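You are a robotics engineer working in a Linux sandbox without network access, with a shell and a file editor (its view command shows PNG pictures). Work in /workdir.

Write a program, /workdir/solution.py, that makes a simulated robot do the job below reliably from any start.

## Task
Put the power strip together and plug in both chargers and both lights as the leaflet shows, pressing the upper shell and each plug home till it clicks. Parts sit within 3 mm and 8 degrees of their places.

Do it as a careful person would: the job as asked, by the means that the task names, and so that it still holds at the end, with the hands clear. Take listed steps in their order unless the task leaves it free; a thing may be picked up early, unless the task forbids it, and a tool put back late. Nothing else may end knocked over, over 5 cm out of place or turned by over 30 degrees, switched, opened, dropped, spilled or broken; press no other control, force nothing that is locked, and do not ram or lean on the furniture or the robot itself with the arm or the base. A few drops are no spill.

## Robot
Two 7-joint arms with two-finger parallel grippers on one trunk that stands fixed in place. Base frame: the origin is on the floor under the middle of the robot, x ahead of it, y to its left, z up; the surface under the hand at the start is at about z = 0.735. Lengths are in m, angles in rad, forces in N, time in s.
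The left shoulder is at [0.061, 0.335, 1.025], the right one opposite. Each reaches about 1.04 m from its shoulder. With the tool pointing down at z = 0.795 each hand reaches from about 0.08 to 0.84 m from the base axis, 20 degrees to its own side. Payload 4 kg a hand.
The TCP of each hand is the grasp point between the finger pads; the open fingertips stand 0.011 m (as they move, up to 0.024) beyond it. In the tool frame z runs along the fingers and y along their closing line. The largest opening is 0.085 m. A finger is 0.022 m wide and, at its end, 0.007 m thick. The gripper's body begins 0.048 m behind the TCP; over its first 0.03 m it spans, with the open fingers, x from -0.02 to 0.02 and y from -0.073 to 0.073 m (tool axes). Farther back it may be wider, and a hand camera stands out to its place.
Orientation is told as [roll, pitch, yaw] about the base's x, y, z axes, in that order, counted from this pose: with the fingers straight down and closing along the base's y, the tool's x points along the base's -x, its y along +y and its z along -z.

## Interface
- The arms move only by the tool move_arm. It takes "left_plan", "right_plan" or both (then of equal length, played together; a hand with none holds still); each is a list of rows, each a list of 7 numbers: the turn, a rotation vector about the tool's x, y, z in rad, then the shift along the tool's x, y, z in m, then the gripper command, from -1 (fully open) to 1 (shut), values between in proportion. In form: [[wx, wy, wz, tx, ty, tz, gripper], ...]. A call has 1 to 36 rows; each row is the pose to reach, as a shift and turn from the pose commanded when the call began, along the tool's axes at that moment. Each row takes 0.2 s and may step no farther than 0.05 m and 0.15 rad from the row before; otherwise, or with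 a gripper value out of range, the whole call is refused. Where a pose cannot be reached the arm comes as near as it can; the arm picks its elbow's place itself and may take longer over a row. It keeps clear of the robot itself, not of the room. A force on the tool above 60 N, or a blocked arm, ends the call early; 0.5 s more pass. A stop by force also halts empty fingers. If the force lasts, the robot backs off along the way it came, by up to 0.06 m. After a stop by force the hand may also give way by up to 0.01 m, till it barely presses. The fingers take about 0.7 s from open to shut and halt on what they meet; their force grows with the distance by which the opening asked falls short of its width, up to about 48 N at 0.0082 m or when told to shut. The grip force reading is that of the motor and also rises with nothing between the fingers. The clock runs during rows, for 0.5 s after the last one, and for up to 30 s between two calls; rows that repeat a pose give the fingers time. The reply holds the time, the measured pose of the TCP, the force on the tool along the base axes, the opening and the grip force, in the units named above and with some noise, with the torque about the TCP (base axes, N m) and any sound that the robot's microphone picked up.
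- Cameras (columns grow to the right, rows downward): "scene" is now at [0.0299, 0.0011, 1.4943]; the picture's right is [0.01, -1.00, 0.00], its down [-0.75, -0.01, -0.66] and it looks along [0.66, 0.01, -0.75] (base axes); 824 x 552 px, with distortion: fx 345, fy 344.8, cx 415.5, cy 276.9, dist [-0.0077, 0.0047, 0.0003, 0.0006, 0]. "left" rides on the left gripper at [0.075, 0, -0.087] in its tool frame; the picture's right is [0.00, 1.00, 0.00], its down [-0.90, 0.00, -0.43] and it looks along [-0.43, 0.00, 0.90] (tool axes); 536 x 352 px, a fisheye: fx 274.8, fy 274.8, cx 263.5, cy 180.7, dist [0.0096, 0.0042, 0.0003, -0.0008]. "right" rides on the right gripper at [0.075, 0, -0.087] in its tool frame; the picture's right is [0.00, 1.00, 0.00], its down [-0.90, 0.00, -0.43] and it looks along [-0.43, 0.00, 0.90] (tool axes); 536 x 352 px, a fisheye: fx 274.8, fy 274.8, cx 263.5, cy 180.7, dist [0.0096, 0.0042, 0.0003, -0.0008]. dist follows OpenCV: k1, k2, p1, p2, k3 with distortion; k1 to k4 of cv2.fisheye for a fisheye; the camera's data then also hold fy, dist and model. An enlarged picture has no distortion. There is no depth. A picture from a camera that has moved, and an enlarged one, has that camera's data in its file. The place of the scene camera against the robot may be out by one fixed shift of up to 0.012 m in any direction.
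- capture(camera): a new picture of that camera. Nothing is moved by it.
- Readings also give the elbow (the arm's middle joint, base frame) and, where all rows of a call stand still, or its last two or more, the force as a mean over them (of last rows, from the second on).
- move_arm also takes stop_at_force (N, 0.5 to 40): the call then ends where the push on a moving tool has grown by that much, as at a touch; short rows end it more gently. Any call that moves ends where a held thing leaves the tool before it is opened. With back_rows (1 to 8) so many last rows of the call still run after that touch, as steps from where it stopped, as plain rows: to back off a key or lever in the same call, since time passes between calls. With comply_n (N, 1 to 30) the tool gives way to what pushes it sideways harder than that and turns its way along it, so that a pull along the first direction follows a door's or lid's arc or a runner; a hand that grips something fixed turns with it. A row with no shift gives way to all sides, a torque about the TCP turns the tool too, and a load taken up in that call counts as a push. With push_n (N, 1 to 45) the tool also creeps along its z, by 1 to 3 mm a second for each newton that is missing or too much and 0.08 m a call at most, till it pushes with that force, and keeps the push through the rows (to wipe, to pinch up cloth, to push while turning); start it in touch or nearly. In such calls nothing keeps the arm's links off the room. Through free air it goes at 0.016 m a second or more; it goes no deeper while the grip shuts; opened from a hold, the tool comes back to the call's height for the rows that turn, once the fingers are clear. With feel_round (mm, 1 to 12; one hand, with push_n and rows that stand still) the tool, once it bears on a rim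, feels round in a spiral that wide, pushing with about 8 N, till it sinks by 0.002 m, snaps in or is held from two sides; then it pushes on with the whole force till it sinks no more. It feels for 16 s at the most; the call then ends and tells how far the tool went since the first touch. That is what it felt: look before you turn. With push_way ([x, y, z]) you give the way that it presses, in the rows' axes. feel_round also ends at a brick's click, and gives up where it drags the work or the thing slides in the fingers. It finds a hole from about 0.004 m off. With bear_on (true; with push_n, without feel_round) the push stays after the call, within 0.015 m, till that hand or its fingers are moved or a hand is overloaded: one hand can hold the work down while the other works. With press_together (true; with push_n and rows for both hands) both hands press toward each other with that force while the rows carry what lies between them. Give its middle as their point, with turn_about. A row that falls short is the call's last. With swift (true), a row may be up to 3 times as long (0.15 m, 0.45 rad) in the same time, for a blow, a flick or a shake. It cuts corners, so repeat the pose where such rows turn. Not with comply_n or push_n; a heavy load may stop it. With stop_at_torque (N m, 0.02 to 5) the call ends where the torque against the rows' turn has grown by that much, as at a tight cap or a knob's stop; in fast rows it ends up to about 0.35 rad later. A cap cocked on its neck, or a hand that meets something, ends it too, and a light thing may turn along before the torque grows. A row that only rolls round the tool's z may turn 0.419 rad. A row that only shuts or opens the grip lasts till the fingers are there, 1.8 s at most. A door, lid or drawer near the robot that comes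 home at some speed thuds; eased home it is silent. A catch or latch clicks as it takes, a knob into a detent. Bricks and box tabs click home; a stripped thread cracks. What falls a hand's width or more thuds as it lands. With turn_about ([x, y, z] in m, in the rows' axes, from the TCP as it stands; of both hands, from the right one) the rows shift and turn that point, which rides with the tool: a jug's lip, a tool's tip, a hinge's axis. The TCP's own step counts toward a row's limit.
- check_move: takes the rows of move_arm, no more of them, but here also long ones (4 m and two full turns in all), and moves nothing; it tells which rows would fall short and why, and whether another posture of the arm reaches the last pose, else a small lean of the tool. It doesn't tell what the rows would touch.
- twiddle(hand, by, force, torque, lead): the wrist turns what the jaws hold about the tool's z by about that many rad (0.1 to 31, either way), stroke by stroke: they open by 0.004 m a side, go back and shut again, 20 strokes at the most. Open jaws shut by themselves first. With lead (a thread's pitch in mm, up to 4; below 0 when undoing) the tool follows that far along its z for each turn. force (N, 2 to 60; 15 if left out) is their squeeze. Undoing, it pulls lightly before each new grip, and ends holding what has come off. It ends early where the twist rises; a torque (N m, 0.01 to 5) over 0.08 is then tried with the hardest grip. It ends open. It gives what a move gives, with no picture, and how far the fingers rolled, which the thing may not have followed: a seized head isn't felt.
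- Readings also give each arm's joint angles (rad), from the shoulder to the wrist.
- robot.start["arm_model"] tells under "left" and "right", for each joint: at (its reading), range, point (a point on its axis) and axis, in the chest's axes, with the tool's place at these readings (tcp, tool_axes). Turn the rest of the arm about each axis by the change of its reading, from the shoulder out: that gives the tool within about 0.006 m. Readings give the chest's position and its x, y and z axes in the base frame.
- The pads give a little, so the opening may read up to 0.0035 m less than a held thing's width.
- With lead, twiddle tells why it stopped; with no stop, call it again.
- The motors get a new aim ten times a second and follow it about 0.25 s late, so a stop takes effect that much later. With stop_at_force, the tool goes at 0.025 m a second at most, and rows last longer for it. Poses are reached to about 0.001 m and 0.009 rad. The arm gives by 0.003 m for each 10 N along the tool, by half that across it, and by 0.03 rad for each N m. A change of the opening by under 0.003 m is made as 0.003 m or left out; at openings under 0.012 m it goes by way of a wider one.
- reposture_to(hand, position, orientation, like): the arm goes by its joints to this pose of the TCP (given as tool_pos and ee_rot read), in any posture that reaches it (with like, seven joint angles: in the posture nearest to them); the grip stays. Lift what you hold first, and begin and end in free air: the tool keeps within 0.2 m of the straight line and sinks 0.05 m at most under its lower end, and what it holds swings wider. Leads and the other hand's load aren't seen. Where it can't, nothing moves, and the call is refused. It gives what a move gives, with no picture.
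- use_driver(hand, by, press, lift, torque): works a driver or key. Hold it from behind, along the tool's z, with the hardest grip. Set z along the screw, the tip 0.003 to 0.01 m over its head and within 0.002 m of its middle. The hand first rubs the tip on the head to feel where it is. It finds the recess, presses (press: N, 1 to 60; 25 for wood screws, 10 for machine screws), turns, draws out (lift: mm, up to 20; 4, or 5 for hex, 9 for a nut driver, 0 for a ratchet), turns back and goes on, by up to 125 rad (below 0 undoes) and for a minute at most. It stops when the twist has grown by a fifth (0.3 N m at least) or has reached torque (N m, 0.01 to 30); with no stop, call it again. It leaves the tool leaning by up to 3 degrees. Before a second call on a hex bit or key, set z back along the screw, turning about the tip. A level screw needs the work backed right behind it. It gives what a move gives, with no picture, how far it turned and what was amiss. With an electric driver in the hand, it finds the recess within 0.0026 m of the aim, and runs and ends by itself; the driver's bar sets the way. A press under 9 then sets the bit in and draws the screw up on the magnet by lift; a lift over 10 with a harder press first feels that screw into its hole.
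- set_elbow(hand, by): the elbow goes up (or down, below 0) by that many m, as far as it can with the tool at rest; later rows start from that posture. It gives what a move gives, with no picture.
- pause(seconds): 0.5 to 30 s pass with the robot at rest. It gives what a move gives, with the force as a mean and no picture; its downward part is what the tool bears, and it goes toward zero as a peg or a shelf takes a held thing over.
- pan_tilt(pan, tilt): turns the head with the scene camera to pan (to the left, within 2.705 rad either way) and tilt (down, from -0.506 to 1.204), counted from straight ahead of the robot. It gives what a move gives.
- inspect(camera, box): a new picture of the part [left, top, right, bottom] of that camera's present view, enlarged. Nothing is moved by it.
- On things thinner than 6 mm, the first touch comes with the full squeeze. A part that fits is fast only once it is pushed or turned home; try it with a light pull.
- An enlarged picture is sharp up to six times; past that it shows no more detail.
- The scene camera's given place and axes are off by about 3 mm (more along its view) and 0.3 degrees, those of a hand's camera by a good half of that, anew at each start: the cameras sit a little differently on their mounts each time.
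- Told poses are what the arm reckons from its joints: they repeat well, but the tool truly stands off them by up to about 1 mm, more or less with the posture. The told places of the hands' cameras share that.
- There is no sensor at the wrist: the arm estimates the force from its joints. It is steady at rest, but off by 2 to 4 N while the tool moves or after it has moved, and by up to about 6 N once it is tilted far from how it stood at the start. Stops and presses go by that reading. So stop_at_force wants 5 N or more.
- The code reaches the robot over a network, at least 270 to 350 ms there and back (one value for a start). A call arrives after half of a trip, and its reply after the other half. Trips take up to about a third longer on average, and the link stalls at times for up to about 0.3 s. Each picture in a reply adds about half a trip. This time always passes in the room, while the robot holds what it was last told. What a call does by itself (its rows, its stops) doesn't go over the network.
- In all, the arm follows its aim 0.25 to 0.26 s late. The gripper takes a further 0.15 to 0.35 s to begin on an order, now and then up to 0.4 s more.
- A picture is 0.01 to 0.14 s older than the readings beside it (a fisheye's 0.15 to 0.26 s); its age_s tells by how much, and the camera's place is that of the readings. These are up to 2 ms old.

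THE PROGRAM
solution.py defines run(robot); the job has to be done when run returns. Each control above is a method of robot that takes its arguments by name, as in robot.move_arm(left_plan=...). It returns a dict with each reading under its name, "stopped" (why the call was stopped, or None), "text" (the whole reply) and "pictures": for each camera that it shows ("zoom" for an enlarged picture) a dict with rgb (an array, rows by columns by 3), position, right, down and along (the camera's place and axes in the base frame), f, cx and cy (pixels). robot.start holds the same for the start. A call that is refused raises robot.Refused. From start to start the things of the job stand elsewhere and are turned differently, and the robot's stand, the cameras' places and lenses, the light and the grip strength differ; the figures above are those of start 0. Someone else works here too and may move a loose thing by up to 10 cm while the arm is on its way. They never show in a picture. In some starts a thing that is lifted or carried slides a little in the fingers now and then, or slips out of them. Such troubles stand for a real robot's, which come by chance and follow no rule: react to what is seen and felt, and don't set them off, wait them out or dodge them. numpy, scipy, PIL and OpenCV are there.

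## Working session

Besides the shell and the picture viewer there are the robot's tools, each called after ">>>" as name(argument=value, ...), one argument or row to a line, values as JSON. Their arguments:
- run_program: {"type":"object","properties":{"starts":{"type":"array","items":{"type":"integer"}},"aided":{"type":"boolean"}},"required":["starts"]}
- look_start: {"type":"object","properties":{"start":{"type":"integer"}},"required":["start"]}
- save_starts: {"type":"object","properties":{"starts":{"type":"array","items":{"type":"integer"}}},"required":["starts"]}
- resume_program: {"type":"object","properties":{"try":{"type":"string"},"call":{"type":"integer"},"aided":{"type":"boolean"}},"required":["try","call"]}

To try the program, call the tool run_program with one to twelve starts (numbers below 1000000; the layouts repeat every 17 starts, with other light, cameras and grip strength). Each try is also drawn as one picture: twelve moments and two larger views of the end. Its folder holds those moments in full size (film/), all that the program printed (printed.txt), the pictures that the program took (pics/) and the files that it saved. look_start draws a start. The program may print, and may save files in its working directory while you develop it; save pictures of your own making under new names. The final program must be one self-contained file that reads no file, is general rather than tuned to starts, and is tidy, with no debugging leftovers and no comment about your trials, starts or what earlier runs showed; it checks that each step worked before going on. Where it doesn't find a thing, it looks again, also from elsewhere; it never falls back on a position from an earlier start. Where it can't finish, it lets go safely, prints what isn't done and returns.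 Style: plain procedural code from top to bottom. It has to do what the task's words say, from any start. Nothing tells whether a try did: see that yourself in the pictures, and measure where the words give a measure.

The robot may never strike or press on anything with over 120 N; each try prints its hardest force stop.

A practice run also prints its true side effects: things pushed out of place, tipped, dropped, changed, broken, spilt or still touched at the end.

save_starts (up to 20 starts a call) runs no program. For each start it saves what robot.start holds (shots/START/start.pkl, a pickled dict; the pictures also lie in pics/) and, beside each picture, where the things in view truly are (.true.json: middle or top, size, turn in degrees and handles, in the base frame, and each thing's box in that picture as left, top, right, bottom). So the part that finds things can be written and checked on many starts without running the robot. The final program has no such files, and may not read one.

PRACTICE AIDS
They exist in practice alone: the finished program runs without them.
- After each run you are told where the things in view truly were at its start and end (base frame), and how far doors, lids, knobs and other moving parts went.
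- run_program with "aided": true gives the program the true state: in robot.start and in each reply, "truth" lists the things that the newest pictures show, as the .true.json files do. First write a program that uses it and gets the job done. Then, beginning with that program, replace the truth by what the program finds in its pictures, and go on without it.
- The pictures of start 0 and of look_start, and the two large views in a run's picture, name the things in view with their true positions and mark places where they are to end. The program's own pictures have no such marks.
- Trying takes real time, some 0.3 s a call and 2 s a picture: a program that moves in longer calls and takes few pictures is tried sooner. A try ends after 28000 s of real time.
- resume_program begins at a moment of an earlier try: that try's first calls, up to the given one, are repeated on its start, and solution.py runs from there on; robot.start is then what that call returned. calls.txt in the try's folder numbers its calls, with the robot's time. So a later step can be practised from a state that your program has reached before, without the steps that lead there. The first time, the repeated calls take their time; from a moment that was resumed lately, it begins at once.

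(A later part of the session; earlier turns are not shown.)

View /tmp/a.png

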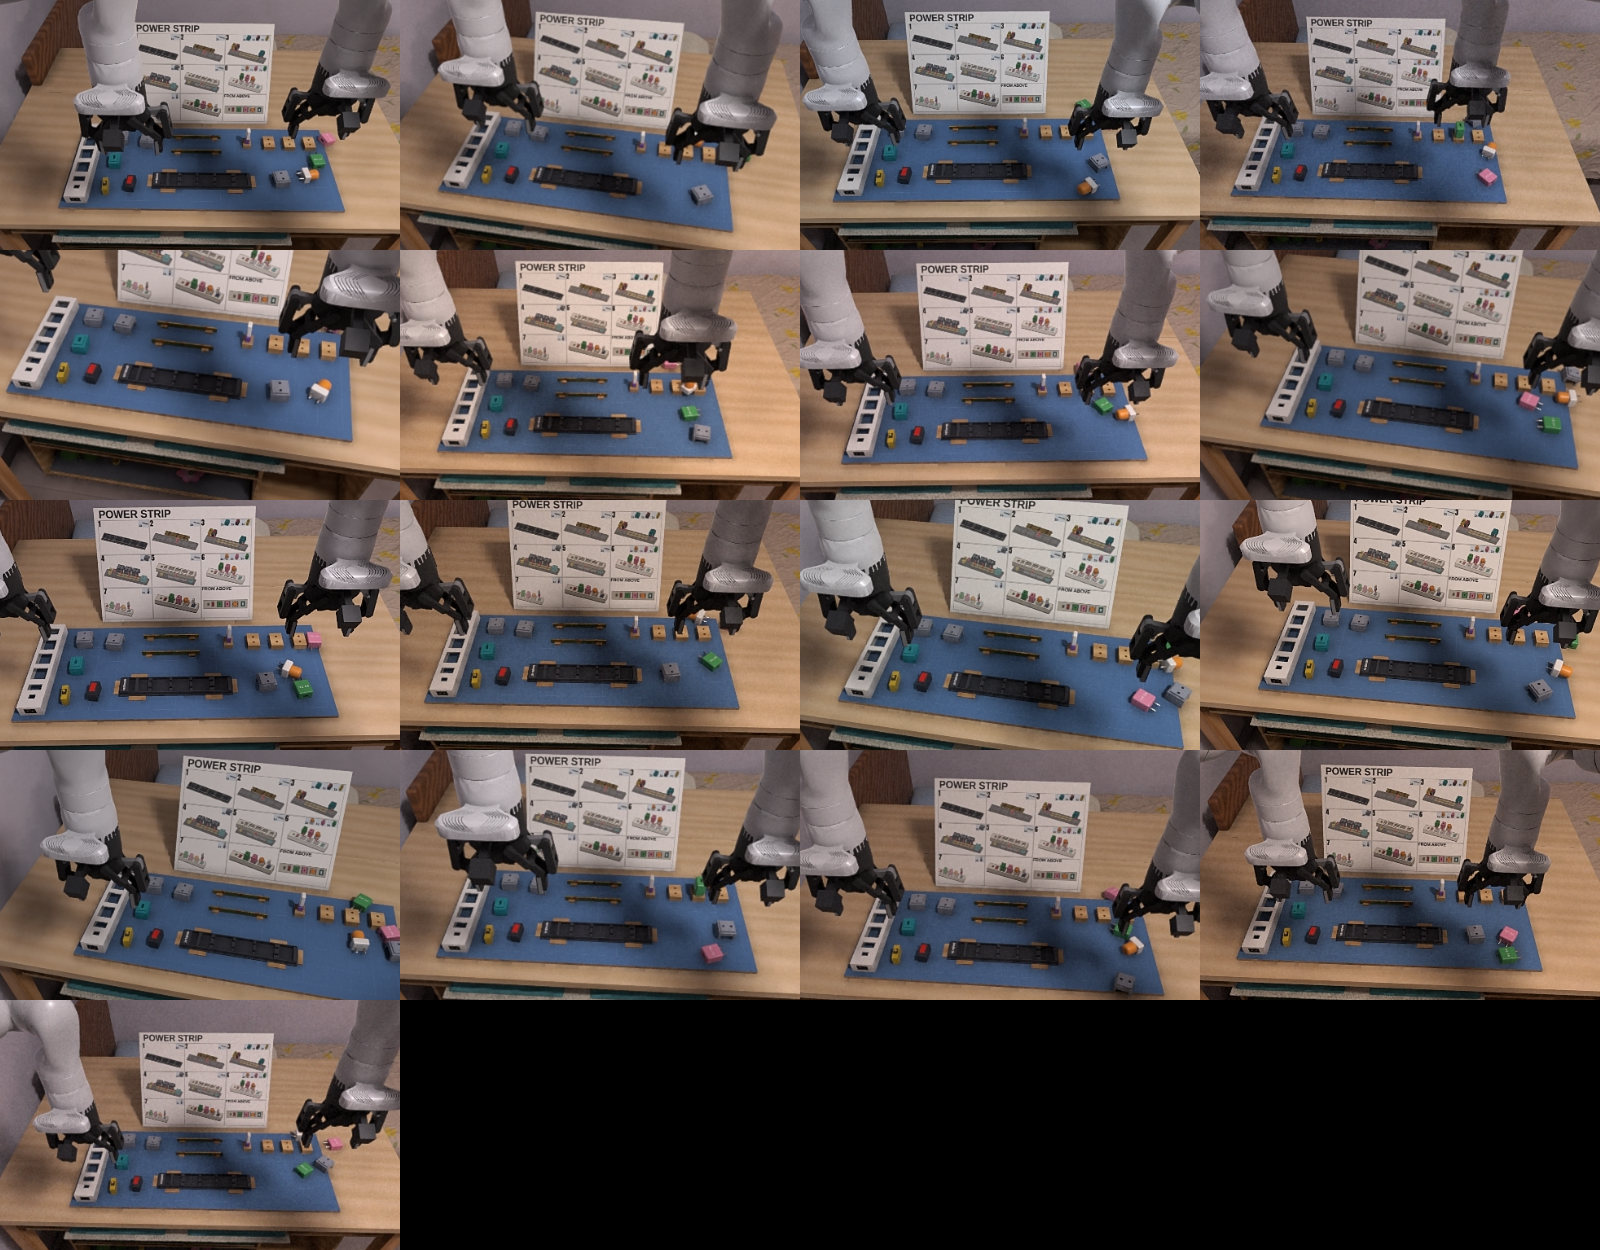

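```bash
cd /workdir; python3 -c "
import json,glob
for s in range(17):
    print('start',s)
    seen=set()
    for c in ['scene','left','right']:
        for t in json.load(open(f'shots/{s}/pics/000_{c}.true.json'))['things']:
            k=(t['name'],tuple(t.get('centre',[])))
            if k in seen: continue
            seen.add(k)
            if 'size' not in t: print('    ??',t); continue
            if t['name'] in ('lower shell',) or 'travel' in t['name'] or 'night' in t['name'] or ('socket' in t['name'] and t['centre'][1]<0.1) or 'stick' in t['name']:
                print('   ',t['name'],t['centre'],t['yaw'],t['tilt'],t['foot_top_z'])
"
```

```text
start 0
    socket insert [0.61, -0.225, 0.759] -82.0 0 [0.744, 0.774]
    green travel charger [0.685, -0.337, 0.756] -138.0 90 [0.744, 0.768]
    pink travel charger [0.773, -0.396, 0.752] -90.0 76 [0.731, 0.773]
    orange night light [0.625, -0.3, 0.759] -82.0 90 [0.744, 0.774]
    purple stick lamp [0.75, -0.145, 0.777] -90.0 0 [0.747, 0.808]
    lower shell [0.61, -0.01, 0.75] -90.0 0 [0.744, 0.756]
start 1
    socket insert [0.603, -0.155, 0.759] 118.0 0 [0.744, 0.774]
    green travel charger [0.78, -0.273, 0.747] 8.0 90 [0.735, 0.759]
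    pink travel charger [0.74, -0.223, 0.756] -96.0 90 [0.744, 0.768]
    orange night light [0.798, -0.137, 0.759] -123.0 90 [0.744, 0.774]
    purple stick lamp [0.75, 0.005, 0.777] -90.0 0 [0.747, 0.808]
    lower shell [0.61, 0.14, 0.75] -90.0 0 [0.744, 0.756]
start 2
    socket insert [0.628, -0.292, 0.759] 28.0 0 [0.744, 0.774]
    green travel charger [0.877, -0.3, 0.747] -65.0 90 [0.735, 0.759]
    pink travel charger [0.802, -0.352, 0.747] -39.0 90 [0.735, 0.759]
    orange night light [0.549, -0.25, 0.759] 118.0 90 [0.744, 0.774]
    purple stick lamp [0.75, -0.095, 0.777] -90.0 0 [0.747, 0.808]
    lower shell [0.61, 0.04, 0.75] -90.0 0 [0.744, 0.756]
start 3
    socket insert [0.823, -0.227, 0.754] -57.0 15 [0.735, 0.774]
    green travel charger [0.75, -0.17, 0.773] -90.0 0 [0.746, 0.801]
    pink travel charger [0.597, -0.23, 0.756] 33.0 90 [0.744, 0.768]
    orange night light [0.686, -0.254, 0.759] -31.0 90 [0.744, 0.774]
    purple stick lamp [0.75, -0.045, 0.777] -90.0 0 [0.747, 0.808]
    lower shell [0.61, 0.09, 0.75] -90.0 0 [0.744, 0.756]
start 4
    socket insert [0.61, -0.075, 0.759] -82.0 0 [0.744, 0.774]
    green travel charger [0.775, -0.256, 0.75] -90.0 78 [0.732, 0.769]
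    pink travel charger [0.837, -0.192, 0.753] 0.0 99 [0.735, 0.771]
    orange night light [0.622, -0.161, 0.759] -28.0 90 [0.744, 0.774]
    purple stick lamp [0.75, 0.005, 0.777] -90.0 0 [0.747, 0.808]
    lower shell [0.61, 0.14, 0.75] -90.0 0 [0.744, 0.756]
start 5
    socket insert [0.579, -0.259, 0.759] -12.0 0 [0.744, 0.774]
    green travel charger [0.65, -0.246, 0.756] -71.0 90 [0.744, 0.768]
    pink travel charger [0.861, -0.218, 0.747] -86.0 90 [0.735, 0.759]
    orange night light [0.733, -0.246, 0.775] 42.0 0 [0.746, 0.805]
    purple stick lamp [0.75, -0.095, 0.777] -90.0 0 [0.747, 0.808]
    lower shell [0.61, 0.04, 0.75] -90.0 0 [0.744, 0.756]
start 6
    socket insert [0.863, -0.413, 0.75] 130.0 0 [0.735, 0.765]
    green travel charger [0.688, -0.299, 0.756] -49.0 90 [0.744, 0.768]
    pink travel charger [0.845, -0.277, 0.75] 1.0 75 [0.731, 0.769]
    orange night light [0.654, -0.359, 0.759] 103.0 90 [0.744, 0.774]
    purple stick lamp [0.75, -0.145, 0.777] -90.0 0 [0.747, 0.808]
    lower shell [0.61, -0.01, 0.75] -90.0 0 [0.744, 0.756]
start 7
    socket insert [0.8, -0.343, 0.754] -179.0 15 [0.735, 0.774]
    green travel charger [0.623, -0.268, 0.756] 75.0 90 [0.744, 0.768]
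    pink travel charger [0.686, -0.235, 0.756] -98.0 90 [0.744, 0.768]
    orange night light [0.714, -0.326, 0.759] 91.0 90 [0.744, 0.774]
    purple stick lamp [0.75, -0.095, 0.777] -90.0 0 [0.747, 0.808]
    lower shell [0.61, 0.04, 0.75] -90.0 0 [0.744, 0.756]
start 8
    socket insert [0.61, -0.175, 0.759] -82.0 0 [0.744, 0.774]
    green travel charger [0.596, -0.257, 0.756] 6.0 90 [0.744, 0.768]
    pink travel charger [0.742, -0.318, 0.756] -94.0 90 [0.744, 0.768]
    orange night light [0.646, -0.236, 0.759] -120.0 90 [0.744, 0.774]
    purple stick lamp [0.75, -0.095, 0.777] -90.0 0 [0.747, 0.808]
    lower shell [0.61, 0.04, 0.75] -90.0 0 [0.744, 0.756]
    ?? {'name': 'teal pyjama shorts', 'centre': [0.735, 0.12, 0.635], 'corners': [[0.497, -0.198, 0.639], [0.977, -0.079, 0.639], [0.976, 0.314, 0.644], [0.497, 0.437, 0.639]], 'top_z': 0.651, 'own_corners': [[0.497, 0.437, 0.639], [0.497, -0.198, 0.639], [0.977, -0.079, 0.639], [0.976, 0.314, 0.644]], 'lies_open': 1.0, 'neck': [0.977, 0.12, 0.635], 'box': [232, 362, 495, 375]}
start 9
    socket insert [0.61, -0.175, 0.759] -82.0 0 [0.744, 0.774]
    green travel charger [0.654, -0.279, 0.756] 32.0 90 [0.744, 0.768]
    pink travel charger [0.793, -0.368, 0.747] -106.0 90 [0.735, 0.759]
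    orange night light [0.81, -0.274, 0.759] 50.0 90 [0.744, 0.774]
    purple stick lamp [0.75, -0.095, 0.777] -90.0 0 [0.747, 0.808]
    lower shell [0.61, 0.04, 0.75] -90.0 0 [0.744, 0.756]
start 10
    socket insert [0.646, -0.279, 0.759] -123.0 0 [0.744, 0.774]
    green travel charger [0.792, -0.252, 0.756] -100.0 90 [0.744, 0.768]
    pink travel charger [0.616, -0.209, 0.756] -99.0 90 [0.744, 0.768]
    orange night light [0.736, -0.269, 0.759] -69.0 99 [0.74, 0.779]
    purple stick lamp [0.75, -0.045, 0.777] -90.0 0 [0.747, 0.808]
    lower shell [0.61, 0.09, 0.75] -90.0 0 [0.744, 0.756]
start 11
    socket insert [0.576, -0.252, 0.759] 119.0 0 [0.744, 0.774]
    green travel charger [0.765, -0.359, 0.747] -137.0 90 [0.735, 0.759]
    pink travel charger [0.847, -0.243, 0.747] -78.0 90 [0.735, 0.759]
    orange night light [0.646, -0.307, 0.759] -112.0 90 [0.744, 0.774]
    purple stick lamp [0.75, -0.095, 0.777] -90.0 0 [0.747, 0.808]
    lower shell [0.61, 0.04, 0.75] -90.0 0 [0.744, 0.756]
start 12
    socket insert [0.66, -0.314, 0.759] -82.0 0 [0.744, 0.774]
    green travel charger [0.796, -0.244, 0.756] -95.0 90 [0.744, 0.768]
    pink travel charger [0.714, -0.311, 0.756] -50.0 90 [0.744, 0.768]
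    orange night light [0.668, -0.231, 0.759] 5.0 90 [0.744, 0.774]
    purple stick lamp [0.75, -0.095, 0.777] -90.0 0 [0.747, 0.808]
    lower shell [0.61, 0.04, 0.75] -90.0 0 [0.744, 0.756]
start 13
    socket insert [0.626, -0.271, 0.759] 179.0 0 [0.744, 0.774]
    green travel charger [0.75, -0.22, 0.773] -90.0 0 [0.746, 0.801]
    pink travel charger [0.558, -0.235, 0.756] -58.0 90 [0.744, 0.768]
    orange night light [0.8, -0.254, 0.759] -163.0 90 [0.744, 0.774]
    purple stick lamp [0.75, -0.095, 0.777] -90.0 0 [0.747, 0.808]
    lower shell [0.61, 0.04, 0.75] -90.0 0 [0.744, 0.756]
start 14
    socket insert [0.532, -0.238, 0.759] -18.0 0 [0.744, 0.774]
    green travel charger [0.7, -0.255, 0.756] 37.0 90 [0.744, 0.768]
    pink travel charger [0.827, -0.264, 0.755] 0.0 101 [0.735, 0.774]
    orange night light [0.643, -0.28, 0.759] 123.0 90 [0.744, 0.774]
    purple stick lamp [0.75, -0.095, 0.777] -90.0 0 [0.747, 0.808]
    lower shell [0.61, 0.04, 0.75] -90.0 0 [0.744, 0.756]
start 15
    socket insert [0.61, -0.175, 0.759] -82.0 0 [0.744, 0.774]
    green travel charger [0.552, -0.255, 0.756] -89.0 90 [0.744, 0.768]
    pink travel charger [0.604, -0.255, 0.756] 148.0 90 [0.744, 0.768]
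    orange night light [0.852, -0.263, 0.75] -117.0 90 [0.735, 0.765]
    purple stick lamp [0.75, -0.095, 0.777] -90.0 0 [0.747, 0.808]
    lower shell [0.61, 0.04, 0.75] -90.0 0 [0.744, 0.756]
    ?? {'name': 'teal pyjama shorts', 'centre': [0.735, 0.12, 0.635], 'corners': [[0.497, -0.198, 0.639], [0.977, -0.079, 0.639], [0.976, 0.314, 0.644], [0.497, 0.437, 0.639]], 'top_z': 0.651, 'own_corners': [[0.497, 0.437, 0.639], [0.497, -0.198, 0.639], [0.977, -0.079, 0.639], [0.976, 0.314, 0.644]], 'lies_open': 1.0, 'neck': [0.977, 0.12, 0.635], 'box': [255, 352, 500, 369]}
start 16
    socket insert [0.675, -0.369, 0.759] -139.0 0 [0.744, 0.774]
    green travel charger [0.656, -0.31, 0.756] -39.0 90 [0.744, 0.768]
    pink travel charger [0.769, -0.42, 0.747] 99.0 90 [0.735, 0.759]
    orange night light [0.799, -0.32, 0.759] -97.0 90 [0.744, 0.774]
    purple stick lamp [0.75, -0.145, 0.777] -90.0 0 [0.747, 0.808]
    lower shell [0.61, -0.01, 0.75] -90.0 0 [0.744, 0.756]
```

```bash
cd /workdir; cat > solution.py <<'EOF'
import numpy as np, pickle
def run(robot):
    r = robot.inspect(camera="scene", box=[335,115,500,245])
    print(r["text"]); print({k:v for k,v in r["pictures"]["zoom"].items() if k!="rgb"}, r["pictures"]["zoom"]["rgb"].shape)
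    for b in ([335,130,420,175],[400,130,485,175],[335,165,420,210],[400,165,485,210],[335,195,420,240],[400,195,485,240]):
        robot.inspect(camera="scene", box=b)
    robot.inspect(camera="scene", box=[220,230,400,340])
    robot.inspect(camera="scene", box=[330,230,500,340])
    robot.inspect(camera="scene", box=[420,230,600,340])
    print([m for m in dir(robot) if not m.startswith('_')])
EOF
```

```text
(no output)
```

>>> run_program(
  starts=[8],
  aided=true,
)

```text
start 8: the program ran to its end; ended at 4 s after 10 calls; force stops 0; side effects: none; picture: runs/002_start8/film.png
truly, at the start (base frame, m): brass contact bar middle [0.715, 0.055, 0.751], turned -90.0 degrees; brass contact bar middle [0.775, 0.055, 0.751], turned -90.0 degrees; overload breaker middle [0.58, 0.295, 0.76], turned -84.0 degrees; rocker module middle [0.59, 0.23, 0.761], turned -95.0 degrees; charging module middle [0.67, 0.285, 0.759], turned -86.0 degrees; socket insert middle [0.76, 0.28, 0.759], turned -87.0 degrees; socket insert middle [0.75, 0.2, 0.759], turned -96.0 degrees; socket insert middle [0.61, -0.175, 0.759], turned -82.0 degrees; upper shell middle [0.67, 0.365, 0.759], turned 0.0 degrees; green travel charger middle [0.596, -0.257, 0.756], turned 6.0 degrees; pink travel charger middle [0.742, -0.318, 0.756], turned -94.0 degrees; orange night light middle [0.646, -0.236, 0.759], turned -120.0 degrees; purple stick lamp middle [0.75, -0.095, 0.777], turned -90.0 degrees; lower shell middle [0.61, 0.04, 0.75], turned -90.0 degrees; blue work board middle [0.67, 0.04, 0.748], turned -90.0 degrees; teal pyjama shorts middle [0.735, 0.12, 0.635], its own corners (two of the hem, then the upper outer ends) [[0.497, 0.437, 0.639],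 [0.497, -0.198, 0.639], [0.977, -0.079, 0.639], [0.976, 0.314, 0.644]], the middle of its top edge [0.977, 0.12, 0.635], 100% lying open
truly, at the end (base frame, m): brass contact bar middle [0.715, 0.055, 0.751], turned -90.0 degrees; brass contact bar middle [0.775, 0.055, 0.751], turned -90.0 degrees; overload breaker middle [0.58, 0.295, 0.76], turned -84.0 degrees; rocker module middle [0.59, 0.23, 0.761], turned -95.0 degrees; charging module middle [0.67, 0.285, 0.759], turned -86.0 degrees; socket insert middle [0.76, 0.28, 0.759], turned -87.0 degrees; socket insert middle [0.75, 0.2, 0.759], turned -96.0 degrees; socket insert middle [0.61, -0.175, 0.759], turned -82.0 degrees; upper shell middle [0.67, 0.365, 0.759], turned 0.0 degrees; green travel charger middle [0.596, -0.257, 0.756], turned 6.0 degrees; pink travel charger middle [0.742, -0.318, 0.756], turned -94.0 degrees; orange night light middle [0.646, -0.236, 0.759], turned -120.0 degrees; purple stick lamp middle [0.75, -0.095, 0.777], turned -90.0 degrees; lower shell middle [0.61, 0.04, 0.75], turned -90.0 degrees; blue work board middle [0.67, 0.04, 0.748], turned -90.0 degrees; teal pyjama shorts middle [0.735, 0.12, 0.635], its own corners (two of the hem, then the upper outer ends) [[0.497, 0.437, 0.639], [0.497, -0.198, 0.639], [0.977, -0.079, 0.639], [0.976, 0.314, 0.644]], the middle of its top edge [0.977, 0.12, 0.635], 100% lying open
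4.21 times; it has an f, cx and cy of its own
{'position': array([ 0.031 , -0.0015,  1.496 ]), 'right': array([-0.017 , -0.9999,  0.    ]), 'down': array([-0.7412,  0.0126, -0.6711]), 'along': array([ 0.671 , -0.0114, -0.7414]), 'f': 1674.2, 'cx': 403.7, 'cy': 683.5, 'age_s': 0.04} (549, 824, 3)
['Refused', 'start']
```

```bash
cd /workdir; ls -R runs; cat runs/002_start8/printed.txt | head -50; cat runs/002_start8/calls.txt
```

```text
runs:
002_start8

runs/002_start8:
calls.txt
film
film.png
pics
printed.txt
solution.py

runs/002_start8/film:
00_0s.png
01_0s.png
02_0s.png
03_0s.png
04_0s.png
05_0s.png
06_4s.png
07_4s.png
08_4s.png
09_4s.png
10_4s.png
11_4s.png

runs/002_start8/pics:
000_left.json
000_left.png
000_right.json
000_right.png
000_scene.json
000_scene.png
001_zoom.json
001_zoom.png
002_zoom.json
002_zoom.png
003_zoom.json
003_zoom.png
004_zoom.json
004_zoom.png
005_zoom.json
005_zoom.png
006_zoom.json
006_zoom.png
007_zoom.json
007_zoom.png
008_zoom.json
008_zoom.png
009_zoom.json
009_zoom.png
010_zoom.json
010_zoom.png
4.21 times; it has an f, cx and cy of its own
{'position': array([ 0.031 , -0.0015,  1.496 ]), 'right': array([-0.017 , -0.9999,  0.    ]), 'down': array([-0.7412,  0.0126, -0.6711]), 'along': array([ 0.671 , -0.0114, -0.7414]), 'f': 1674.2, 'cx': 403.7, 'cy': 683.5, 'age_s': 0.04} (549, 824, 3)
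['Refused', 'start']
1 0.2 s inspect
2 0.6 s inspect
3 1.1 s inspect
4 1.5 s inspect
5 1.9 s inspect
6 2.4 s inspect
7 2.9 s inspect
8 3.3 s inspect
9 3.8 s inspect
10 4.2 s inspect
```

View /workdir/runs/002_start8/pics/001_zoom.png

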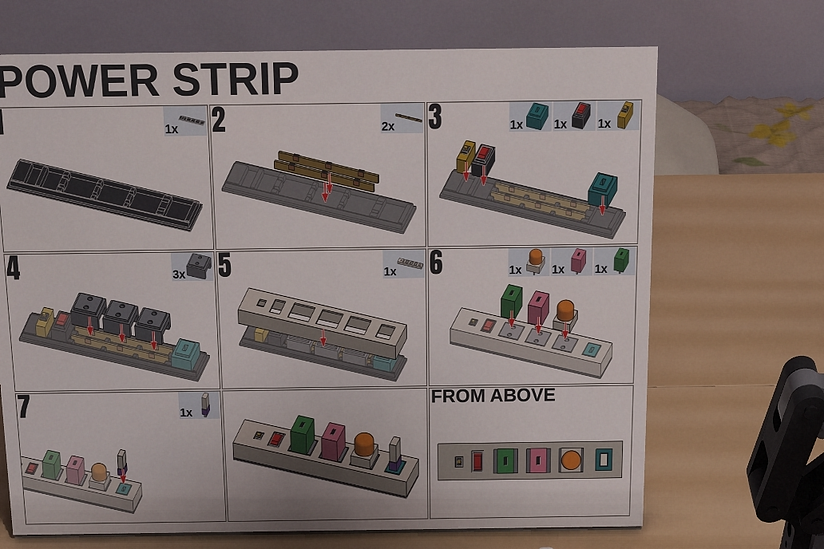

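View /workdir/runs/002_start8/pics/009_zoom.png

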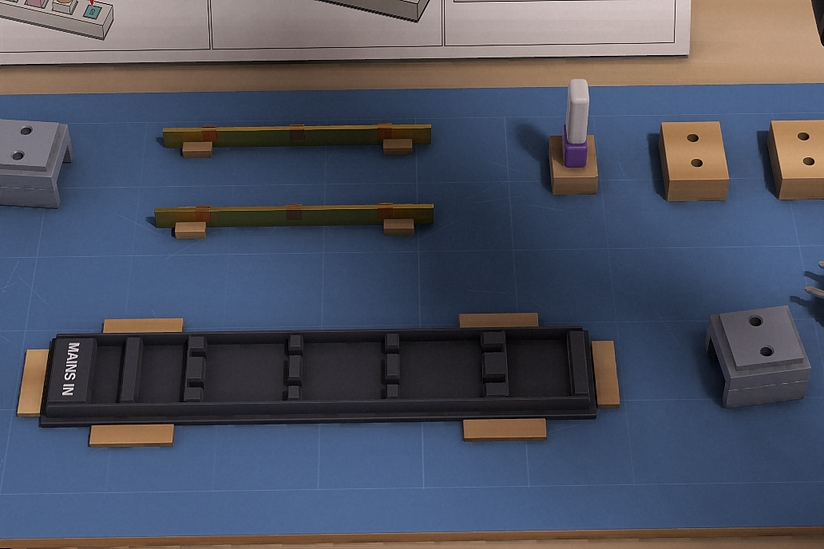

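View /workdir/runs/002_start8/pics/008_zoom.png

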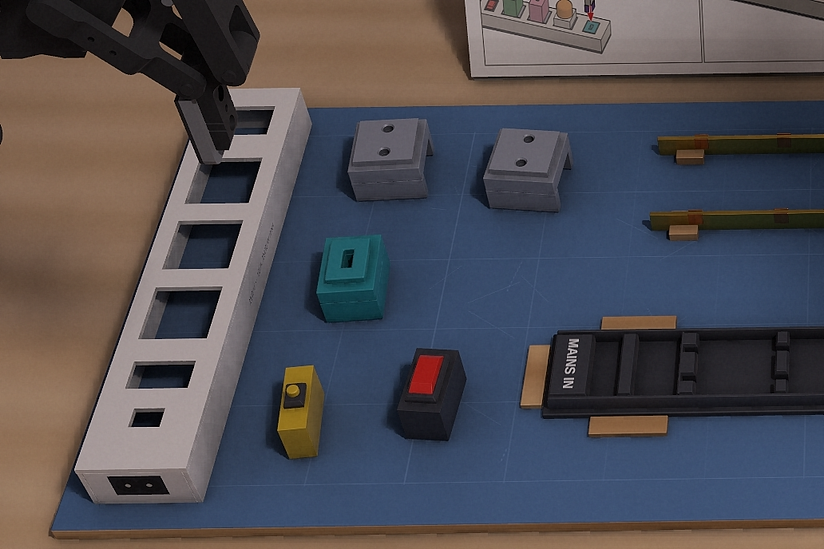

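View /workdir/runs/002_start8/pics/010_zoom.png

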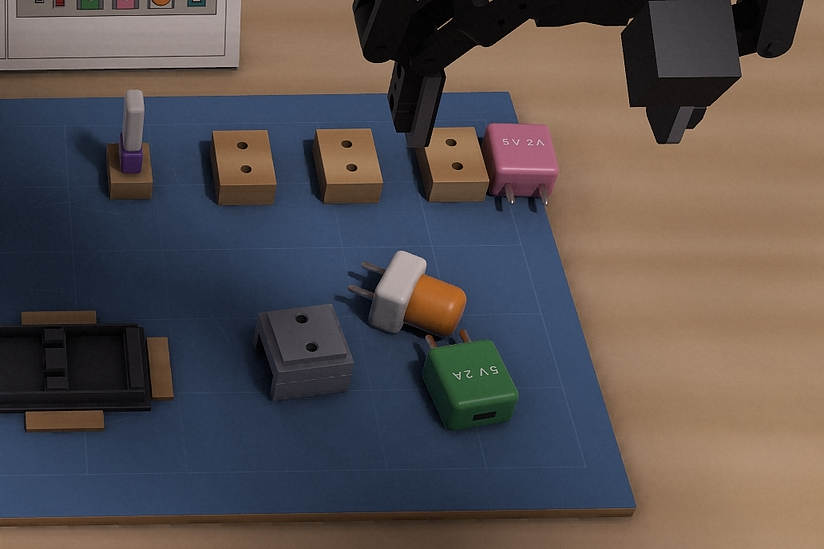

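View /workdir/runs/002_start8/film.png

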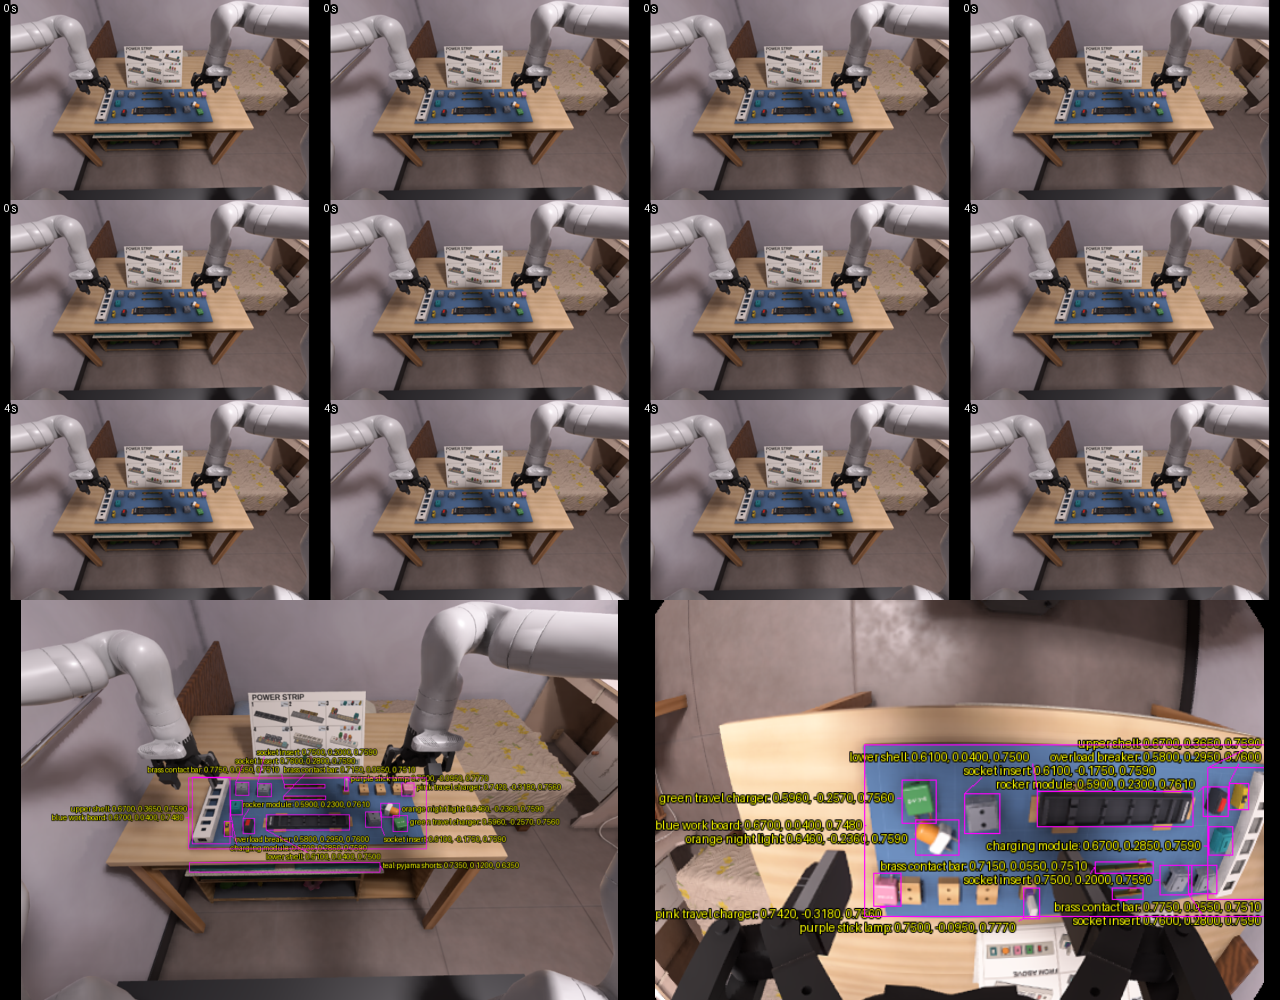

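```bash
cd /workdir; python3 -c "
import cv2,numpy as np
ims=[cv2.imread(f'runs/002_start8/pics/00{i}_zoom.png') for i in range(2,8)]
print([i.shape for i in ims])
cv2.imwrite('/tmp/a.png',np.vstack([np.hstack(ims[0:2]),np.hstack(ims[2:4]),np.hstack(ims[4:6])]))
"
```

```text
[(549, 824, 3), (549, 824, 3), (549, 824, 3), (549, 824, 3), (549, 824, 3), (549, 824, 3)]
```

View /tmp/a.png

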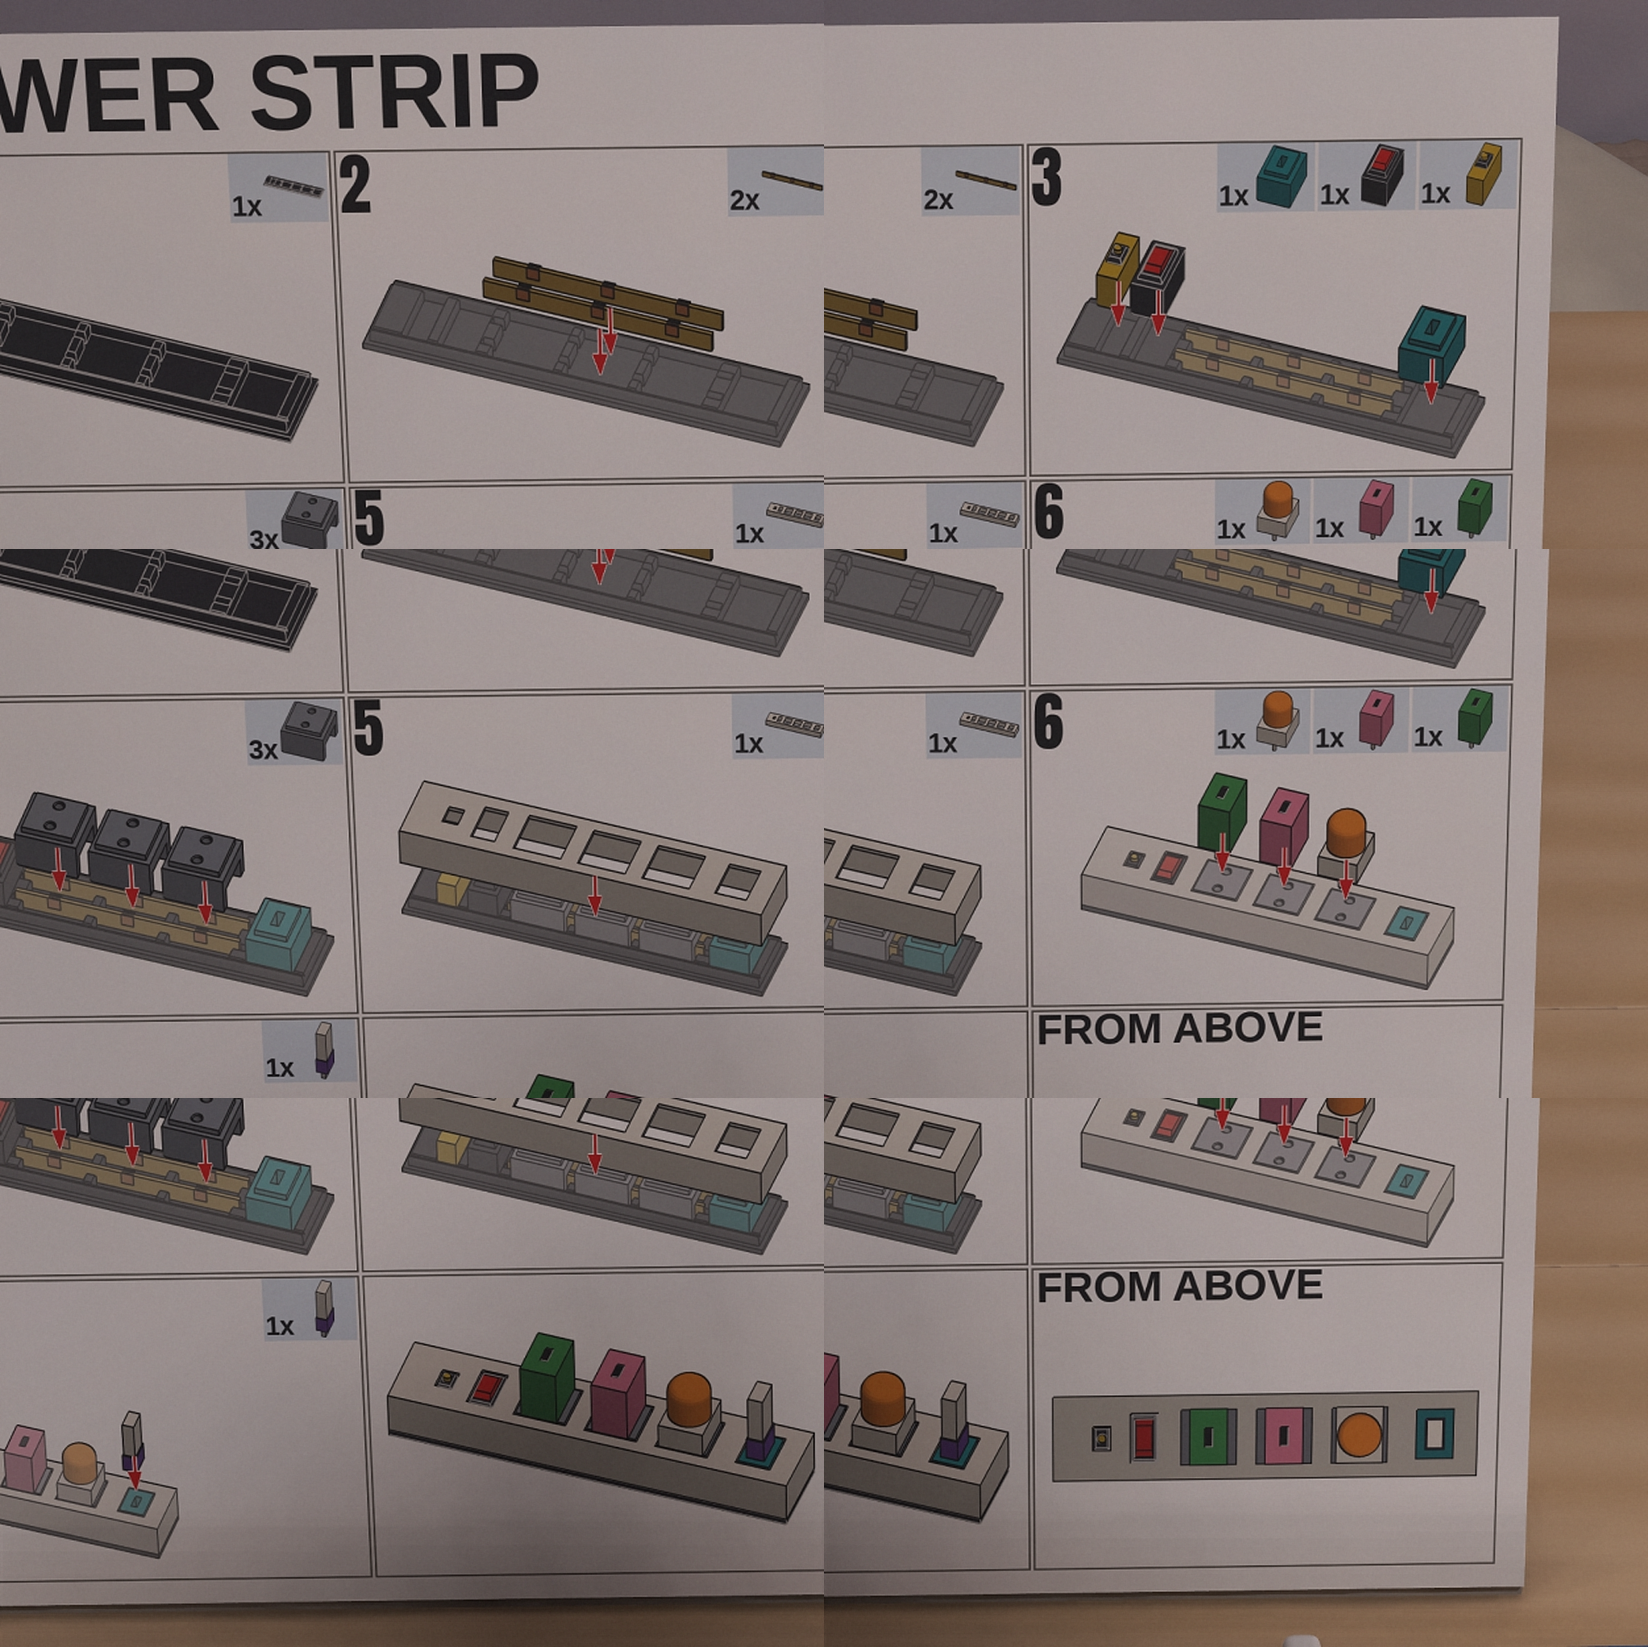

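>>> look_start(
  start=5,
)

```text
clock: 0.0
left_tool_pos: [0.5129, 0.2745, 1.0091]
left_ee_rot: [0.003, -0.002, -0.002]
left_wrist_force: [0.0, 0.0, 0.0]
left_torque: [0.0, 0.0, 0.0]
left_grip_width: 0.0851
left_gripper_force: 0.0
left_joint angles: [-0.562, 0.681, -1.243, 1.477, 0.649, 1.443, 2.45]
left_elbow: [0.2749, 0.4769, 1.355]
right_tool_pos: [0.444, -0.1212, 1.0798]
right_ee_rot: [0.002, 0.0, -0.003]
right_wrist_force: [0.0, 0.0, 0.0]
right_torque: [0.0, 0.0, 0.0]
right_grip_width: 0.0851
right_gripper_force: 0.0
right_joint angles: [0.113, 0.353, -0.564, 1.374, 0.187, 1.466, 2.471]
right_elbow: [0.202, -0.3199, 1.421]
chest position: [-0.0001, -0.0001, 1.0247]
chest axes: [[1.0, -0.0004, 0.0], [0.0004, 1.0, 0.0], [0.0, 0.0, 1.0]]
head pan, tilt: [0.031, 0.859]
pictures: runs/003_start5/pics/000_scene.png, runs/003_start5/pics/000_right.png, runs/003_start5/pics/000_left.png
```

```bash
mkdir -p /workdir/dev; cd /workdir; cat > dev/xlib.py <<'EOF'
import numpy as np, pickle, time
from scipy.spatial.transform import Rotation as Rot
R0 = np.diag([-1.0, 1.0, -1.0])
S = {}
def rpy(r=0, p=0, y=0):
    return Rot.from_euler("xyz", [r, p, y]).as_matrix() @ R0
def pose(h):
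    r = S["r"]
    return np.array(r[h + "_tool_pos"], float), rpy(*r[h + "_ee_rot"])
def init(robot):
    S["robot"] = robot; S["r"] = robot.start; S["log"] = []
    S["cmd"] = {h: pose(h) for h in ("left", "right")}
    S["g"] = {"left": -1.0, "right": -1.0}
def rows_to(h, p, R, g=None, step=0.04, turn=0.12, hold=0):
    p0, Ra = S["cmd"][h]
    g = S["g"][h] if g is None else g
    d = Ra.T @ (np.array(p) - p0); w = Rot.from_matrix(Ra.T @ R).as_rotvec()
    n = max(1, int(np.ceil(max(np.linalg.norm(d) / step, np.linalg.norm(w) / turn))))
    rows = [[*(w * k / n), *(d * k / n), g] for k in range(1, n + 1)]
    return [[float(x) for x in r] for r in rows + rows[-1:] * hold]
def go(h, p, R=None, g=None, step=0.04, turn=0.12, hold=0, **kw):
    R = S["cmd"][h][1] if R is None else R
    rows = rows_to(h, p, R, g, step, turn, hold)
    if len(rows) > 36:
        p0, Ra = S["cmd"][h]
        Rm = Ra @ Rot.from_rotvec(Rot.from_matrix(Ra.T @ R).as_rotvec() / 2).as_matrix()
        go(h, (p0 + np.array(p)) / 2, Rm, g, step, turn, 0, **kw)
        return go(h, p, R, g, step, turn, hold, **kw)
    t = time.time()
    r = S["robot"].move_arm(**{h + "_plan": rows}, **kw)
    S["r"] = r; S["cmd"][h] = (np.array(p, float), R); S["g"][h] = rows[-1][6]
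    q, Q = pose(h)
    print(h, "t=%.1f" % r["clock"], "cmd", np.round(p, 4), "err mm", np.round((q - p) * 1e3, 1), "rot", np.round(Rot.from_matrix(Q @ R.T).as_rotvec(), 3), "F", r[h + "_wrist_force"], "w", r[h + "_grip_width"], r[h + "_gripper_force"], "stop", r["stopped"], list(r.get("pictures", {})), "J", r[h + "_joint angles"])
    if r["stopped"]:
        S["cmd"][h] = (q, Q)
    return r
def shot(cam, box=None, tag=""):
    rb = S["robot"]
    r = rb.capture(camera=cam) if box is None else rb.inspect(camera=cam, box=[int(b) for b in box])
    p = dict(list(r["pictures"].values())[0]); p["tag"] = tag; p["cam"] = cam; p["box"] = box
    p["truth"] = r.get("truth"); p["read"] = {k: v for k, v in S["r"].items() if k not in ("pictures", "truth", "arm_model")}
    S["log"].append(p)
    return p
def truth(name):
    return [t for t in S["robot"].start["truth"] if t["name"] == name]
def save():
    pickle.dump(S["log"], open("log.pkl", "wb"))
EOF
cat dev/xlib.py > solution.py; cat >> solution.py <<'EOF'
def zbox(cx, cy, z):
    return [cx - 268 / z, cy - 176 / z, cx + 268 / z, cy + 176 / z]
def run(robot):
    init(robot)
    y0 = truth("lower shell")[0]["centre"][1]
    r = go("left", [0.66, y0 + 0.07, 0.86], rpy())
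    print(r["text"]); print(r.keys())
    r = go("left", [0.66, y0 + 0.07, 0.86], rpy())
    shot("left")
    r = robot.inspect(camera="left", box=[130, 60, 398, 236]); print(r["text"], r.keys(), {k: v for k, v in r["pictures"]["zoom"].items() if k != "rgb"})
    for dy in (0.10, 0.04, -0.02, -0.09):
        go("left", [0.685, y0 + dy, 0.80], rpy())
        shot("left", zbox(263, 88, 2.2))
    go("left", [0.685, y0 - 0.09, 0.84], rpy())
    go("left", [0.61, y0, 0.84], rpy(0, 0, -np.pi / 2))
    go("left", [0.61, y0, 0.80], rpy(0, 0, -np.pi / 2))
    shot("left"); shot("left", zbox(263, 200, 2.5))
    go("left", [0.61, y0, 0.86], rpy(0, 0, -np.pi / 2))
    go("left", [0.61, y0, 0.86], rpy(0, 0, 0))
    go("left", [0.61, y0, 0.86], rpy(0, 0, np.pi / 2))
    save()
EOF
```

```text
(no output)
```

>>> run_program(
  starts=[8],
  aided=true,
)

```text
start 8: the program ran to its end; ended at 28 s after 20 calls; force stops 0; side effects: none; picture: runs/004_start8/film.png
truly, at the start (base frame, m): brass contact bar middle [0.715, 0.055, 0.751], turned -90.0 degrees; brass contact bar middle [0.775, 0.055, 0.751], turned -90.0 degrees; overload breaker middle [0.58, 0.295, 0.76], turned -84.0 degrees; rocker module middle [0.59, 0.23, 0.761], turned -95.0 degrees; charging module middle [0.67, 0.285, 0.759], turned -86.0 degrees; socket insert middle [0.76, 0.28, 0.759], turned -87.0 degrees; socket insert middle [0.75, 0.2, 0.759], turned -96.0 degrees; socket insert middle [0.61, -0.175, 0.759], turned -82.0 degrees; upper shell middle [0.67, 0.365, 0.759], turned 0.0 degrees; green travel charger middle [0.596, -0.257, 0.756], turned 6.0 degrees; pink travel charger middle [0.742, -0.318, 0.756], turned -94.0 degrees; orange night light middle [0.646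, -0.236, 0.759], turned -120.0 degrees; purple stick lamp middle [0.75, -0.095, 0.777], turned -90.0 degrees; lower shell middle [0.61, 0.04, 0.75], turned -90.0 degrees; blue work board middle [0.67, 0.04, 0.748], turned -90.0 degrees; teal pyjama shorts middle [0.735, 0.12, 0.635], its own corners (two of the hem, then the upper outer ends) [[0.497, 0.437, 0.639], [0.497, -0.198, 0.639], [0.977, -0.079, 0.639], [0.976, 0.314, 0.644]], the middle of its top edge [0.977, 0.12, 0.635], 100% lying open
truly, at the end (base frame, m): brass contact bar middle [0.715, 0.055, 0.751], turned -90.0 degrees; brass contact bar middle [0.775, 0.055, 0.751], turned -90.0 degrees; overload breaker middle [0.58, 0.295, 0.76], turned -84.0 degrees; rocker module middle [0.59, 0.23, 0.761], turned -95.0 degrees; charging module middle [0.67, 0.285, 0.759], turned -86.0 degrees; socket insert middle [0.76, 0.28, 0.759], turned -87.0 degrees; socket insert middle [0.75, 0.2, 0.759], turned -96.0 degrees; socket insert middle [0.61, -0.175, 0.759], turned -82.0 degrees; upper shell middle [0.67, 0.365, 0.759], turned 0.0 degrees; green travel charger middle [0.596, -0.257, 0.756], turned 6.0 degrees; pink travel charger middle [0.742, -0.318, 0.756], turned -94.0 degrees; orange night light middle [0.646, -0.236, 0.759], turned -120.0 degrees; purple stick lamp middle [0.75, -0.095, 0.777], turned -90.0 degrees; lower shell middle [0.61, 0.04, 0.75], turned -90.0 degrees; blue work board middle [0.67, 0.04, 0.748], turned -90.0 degrees; teal pyjama shorts middle [0.735, 0.12, 0.635], its own corners (two of the hem, then the upper outer ends) [[0.497, 0.437, 0.639], [0.497, -0.198, 0.639], [0.977, -0.079, 0.639], [0.976, 0.314, 0.644]], the middle of its top edge [0.977, 0.12, 0.635],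 100% lying open
allow a turn about the tool's z of", 'chest position', 'chest axes', 'head pan, tilt', 'truth', 'pictures'])
left t=3.1 cmd [0.66 0.11 0.86] err mm [0.  0.2 0.7] rot [0.    0.    0.002] F [-0.7, 0.3, 0.8] w 0.0851 0.1 stop None [] J [0.01, 1.147, -1.045, 0.93, 0.918, 1.449, 2.356]
1.72 times; it has an f, cx and cy of its own dict_keys(['stopped', 'text', '1.72 times; it has an f, cx and cy of its own', 'truth', 'pictures']) {'position': array([0.5847, 0.1099, 0.9488]), 'right': array([-0.0021,  1.    , -0.    ]), 'down': array([0.9026, 0.0019, 0.4304]), 'along': array([ 4.304e-01,  8.000e-04, -9.026e-01]), 'f': 471.4, 'cx': 266.6, 'cy': 336.4, 'age_s': 0.215}
left t=5.1 cmd [0.685 0.14  0.8  ] err mm [-0.4  0.2  0.4] rot [-0.002  0.002  0.   ] F [0.1, -0.6, 1.1] w 0.0851 0.1 stop None [] J [-0.024, 1.237, -1.004, 0.908, 0.948, 1.37, 2.419]
left t=6.9 cmd [0.685 0.08  0.8  ] err mm [-0.1  0.1 -0.1] rot [0. 0. 0.] F [1.0, 0.3, -0.8] w 0.0851 0.1 stop None [] J [0.106, 1.278, -1.009, 0.777, 0.96, 1.421, 2.391]
left t=9.3 cmd [0.685 0.02  0.8  ] err mm [0.7 0.9 1.6] rot [0.    0.    0.002] F [0.1, -1.1, -0.6] w 0.0851 0.0 stop None [] J [0.258, 1.323, -0.984, 0.579, 0.944, 1.482, 2.407]
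left t=12.0 cmd [ 0.685 -0.05   0.8  ] err mm [-0.3  1.5  0.4] rot [-0.002 -0.002  0.002] F [0.1, -0.2, 0.2] w 0.0851 0.0 stop None [] J [0.539, 1.461, -0.941, 0.031, 0.939, 1.66, 2.576]
left t=13.6 cmd [ 0.685 -0.05   0.84 ] err mm [ -0.7   1.7 -19. ] rot [-0.003 -0.007 -0.   ] F [0.6, 0.4, 0.0] w 0.0851 0.0 stop None [] J [0.541, 1.435, -0.937, 0.026, 0.934, 1.684, 2.58]
left t=17.4 cmd [0.61 0.04 0.84] err mm [ 29.2 -35.4 -20.4] rot [-0.009 -0.003  0.648] F [0.9, -0.5, -0.1] w 0.0851 0.0 stop None [] J [0.173, 1.436, -1.6, 0.827, 1.492, 1.676, 3.058]
left t=18.6 cmd [0.61 0.04 0.8 ] err mm [ 29.4 -35.4 -19.9] rot [-0.007 -0.     0.65 ] F [0.2, 0.0, -0.6] w 0.0851 0.0 stop None [] J [0.161, 1.485, -1.564, 0.859, 1.501, 1.614, 3.044]
left t=21.0 cmd [0.61 0.04 0.86] err mm [ 28.9 -34.5 -19.6] rot [-0.009 -0.001  0.648] F [-0.5, 0.0, -0.4] w 0.0851 0.0 stop None [] J [0.187, 1.459, -1.756, 0.81, 1.618, 1.773, 3.063]
left t=24.6 cmd [0.61 0.04 0.86] err mm [ 28.7 -35.3 -20.3] rot [-0.003 -0.006  0.651] F [1.0, -0.7, 0.0] w 0.0851 0.1 stop None [] J [0.188, 1.452, -1.731, 0.81, 1.6, 1.763, 1.487]
left t=28.2 cmd [0.61 0.04 0.86] err mm [ 28.6 -34.9 -19.9] rot [-0.009 -0.008  0.645] F [0.0, 0.0, -0.1] w 0.0851 0.0 stop None [] J [0.183, 1.457, -1.749, 0.82, 1.614, 1.766, -0.084]
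```

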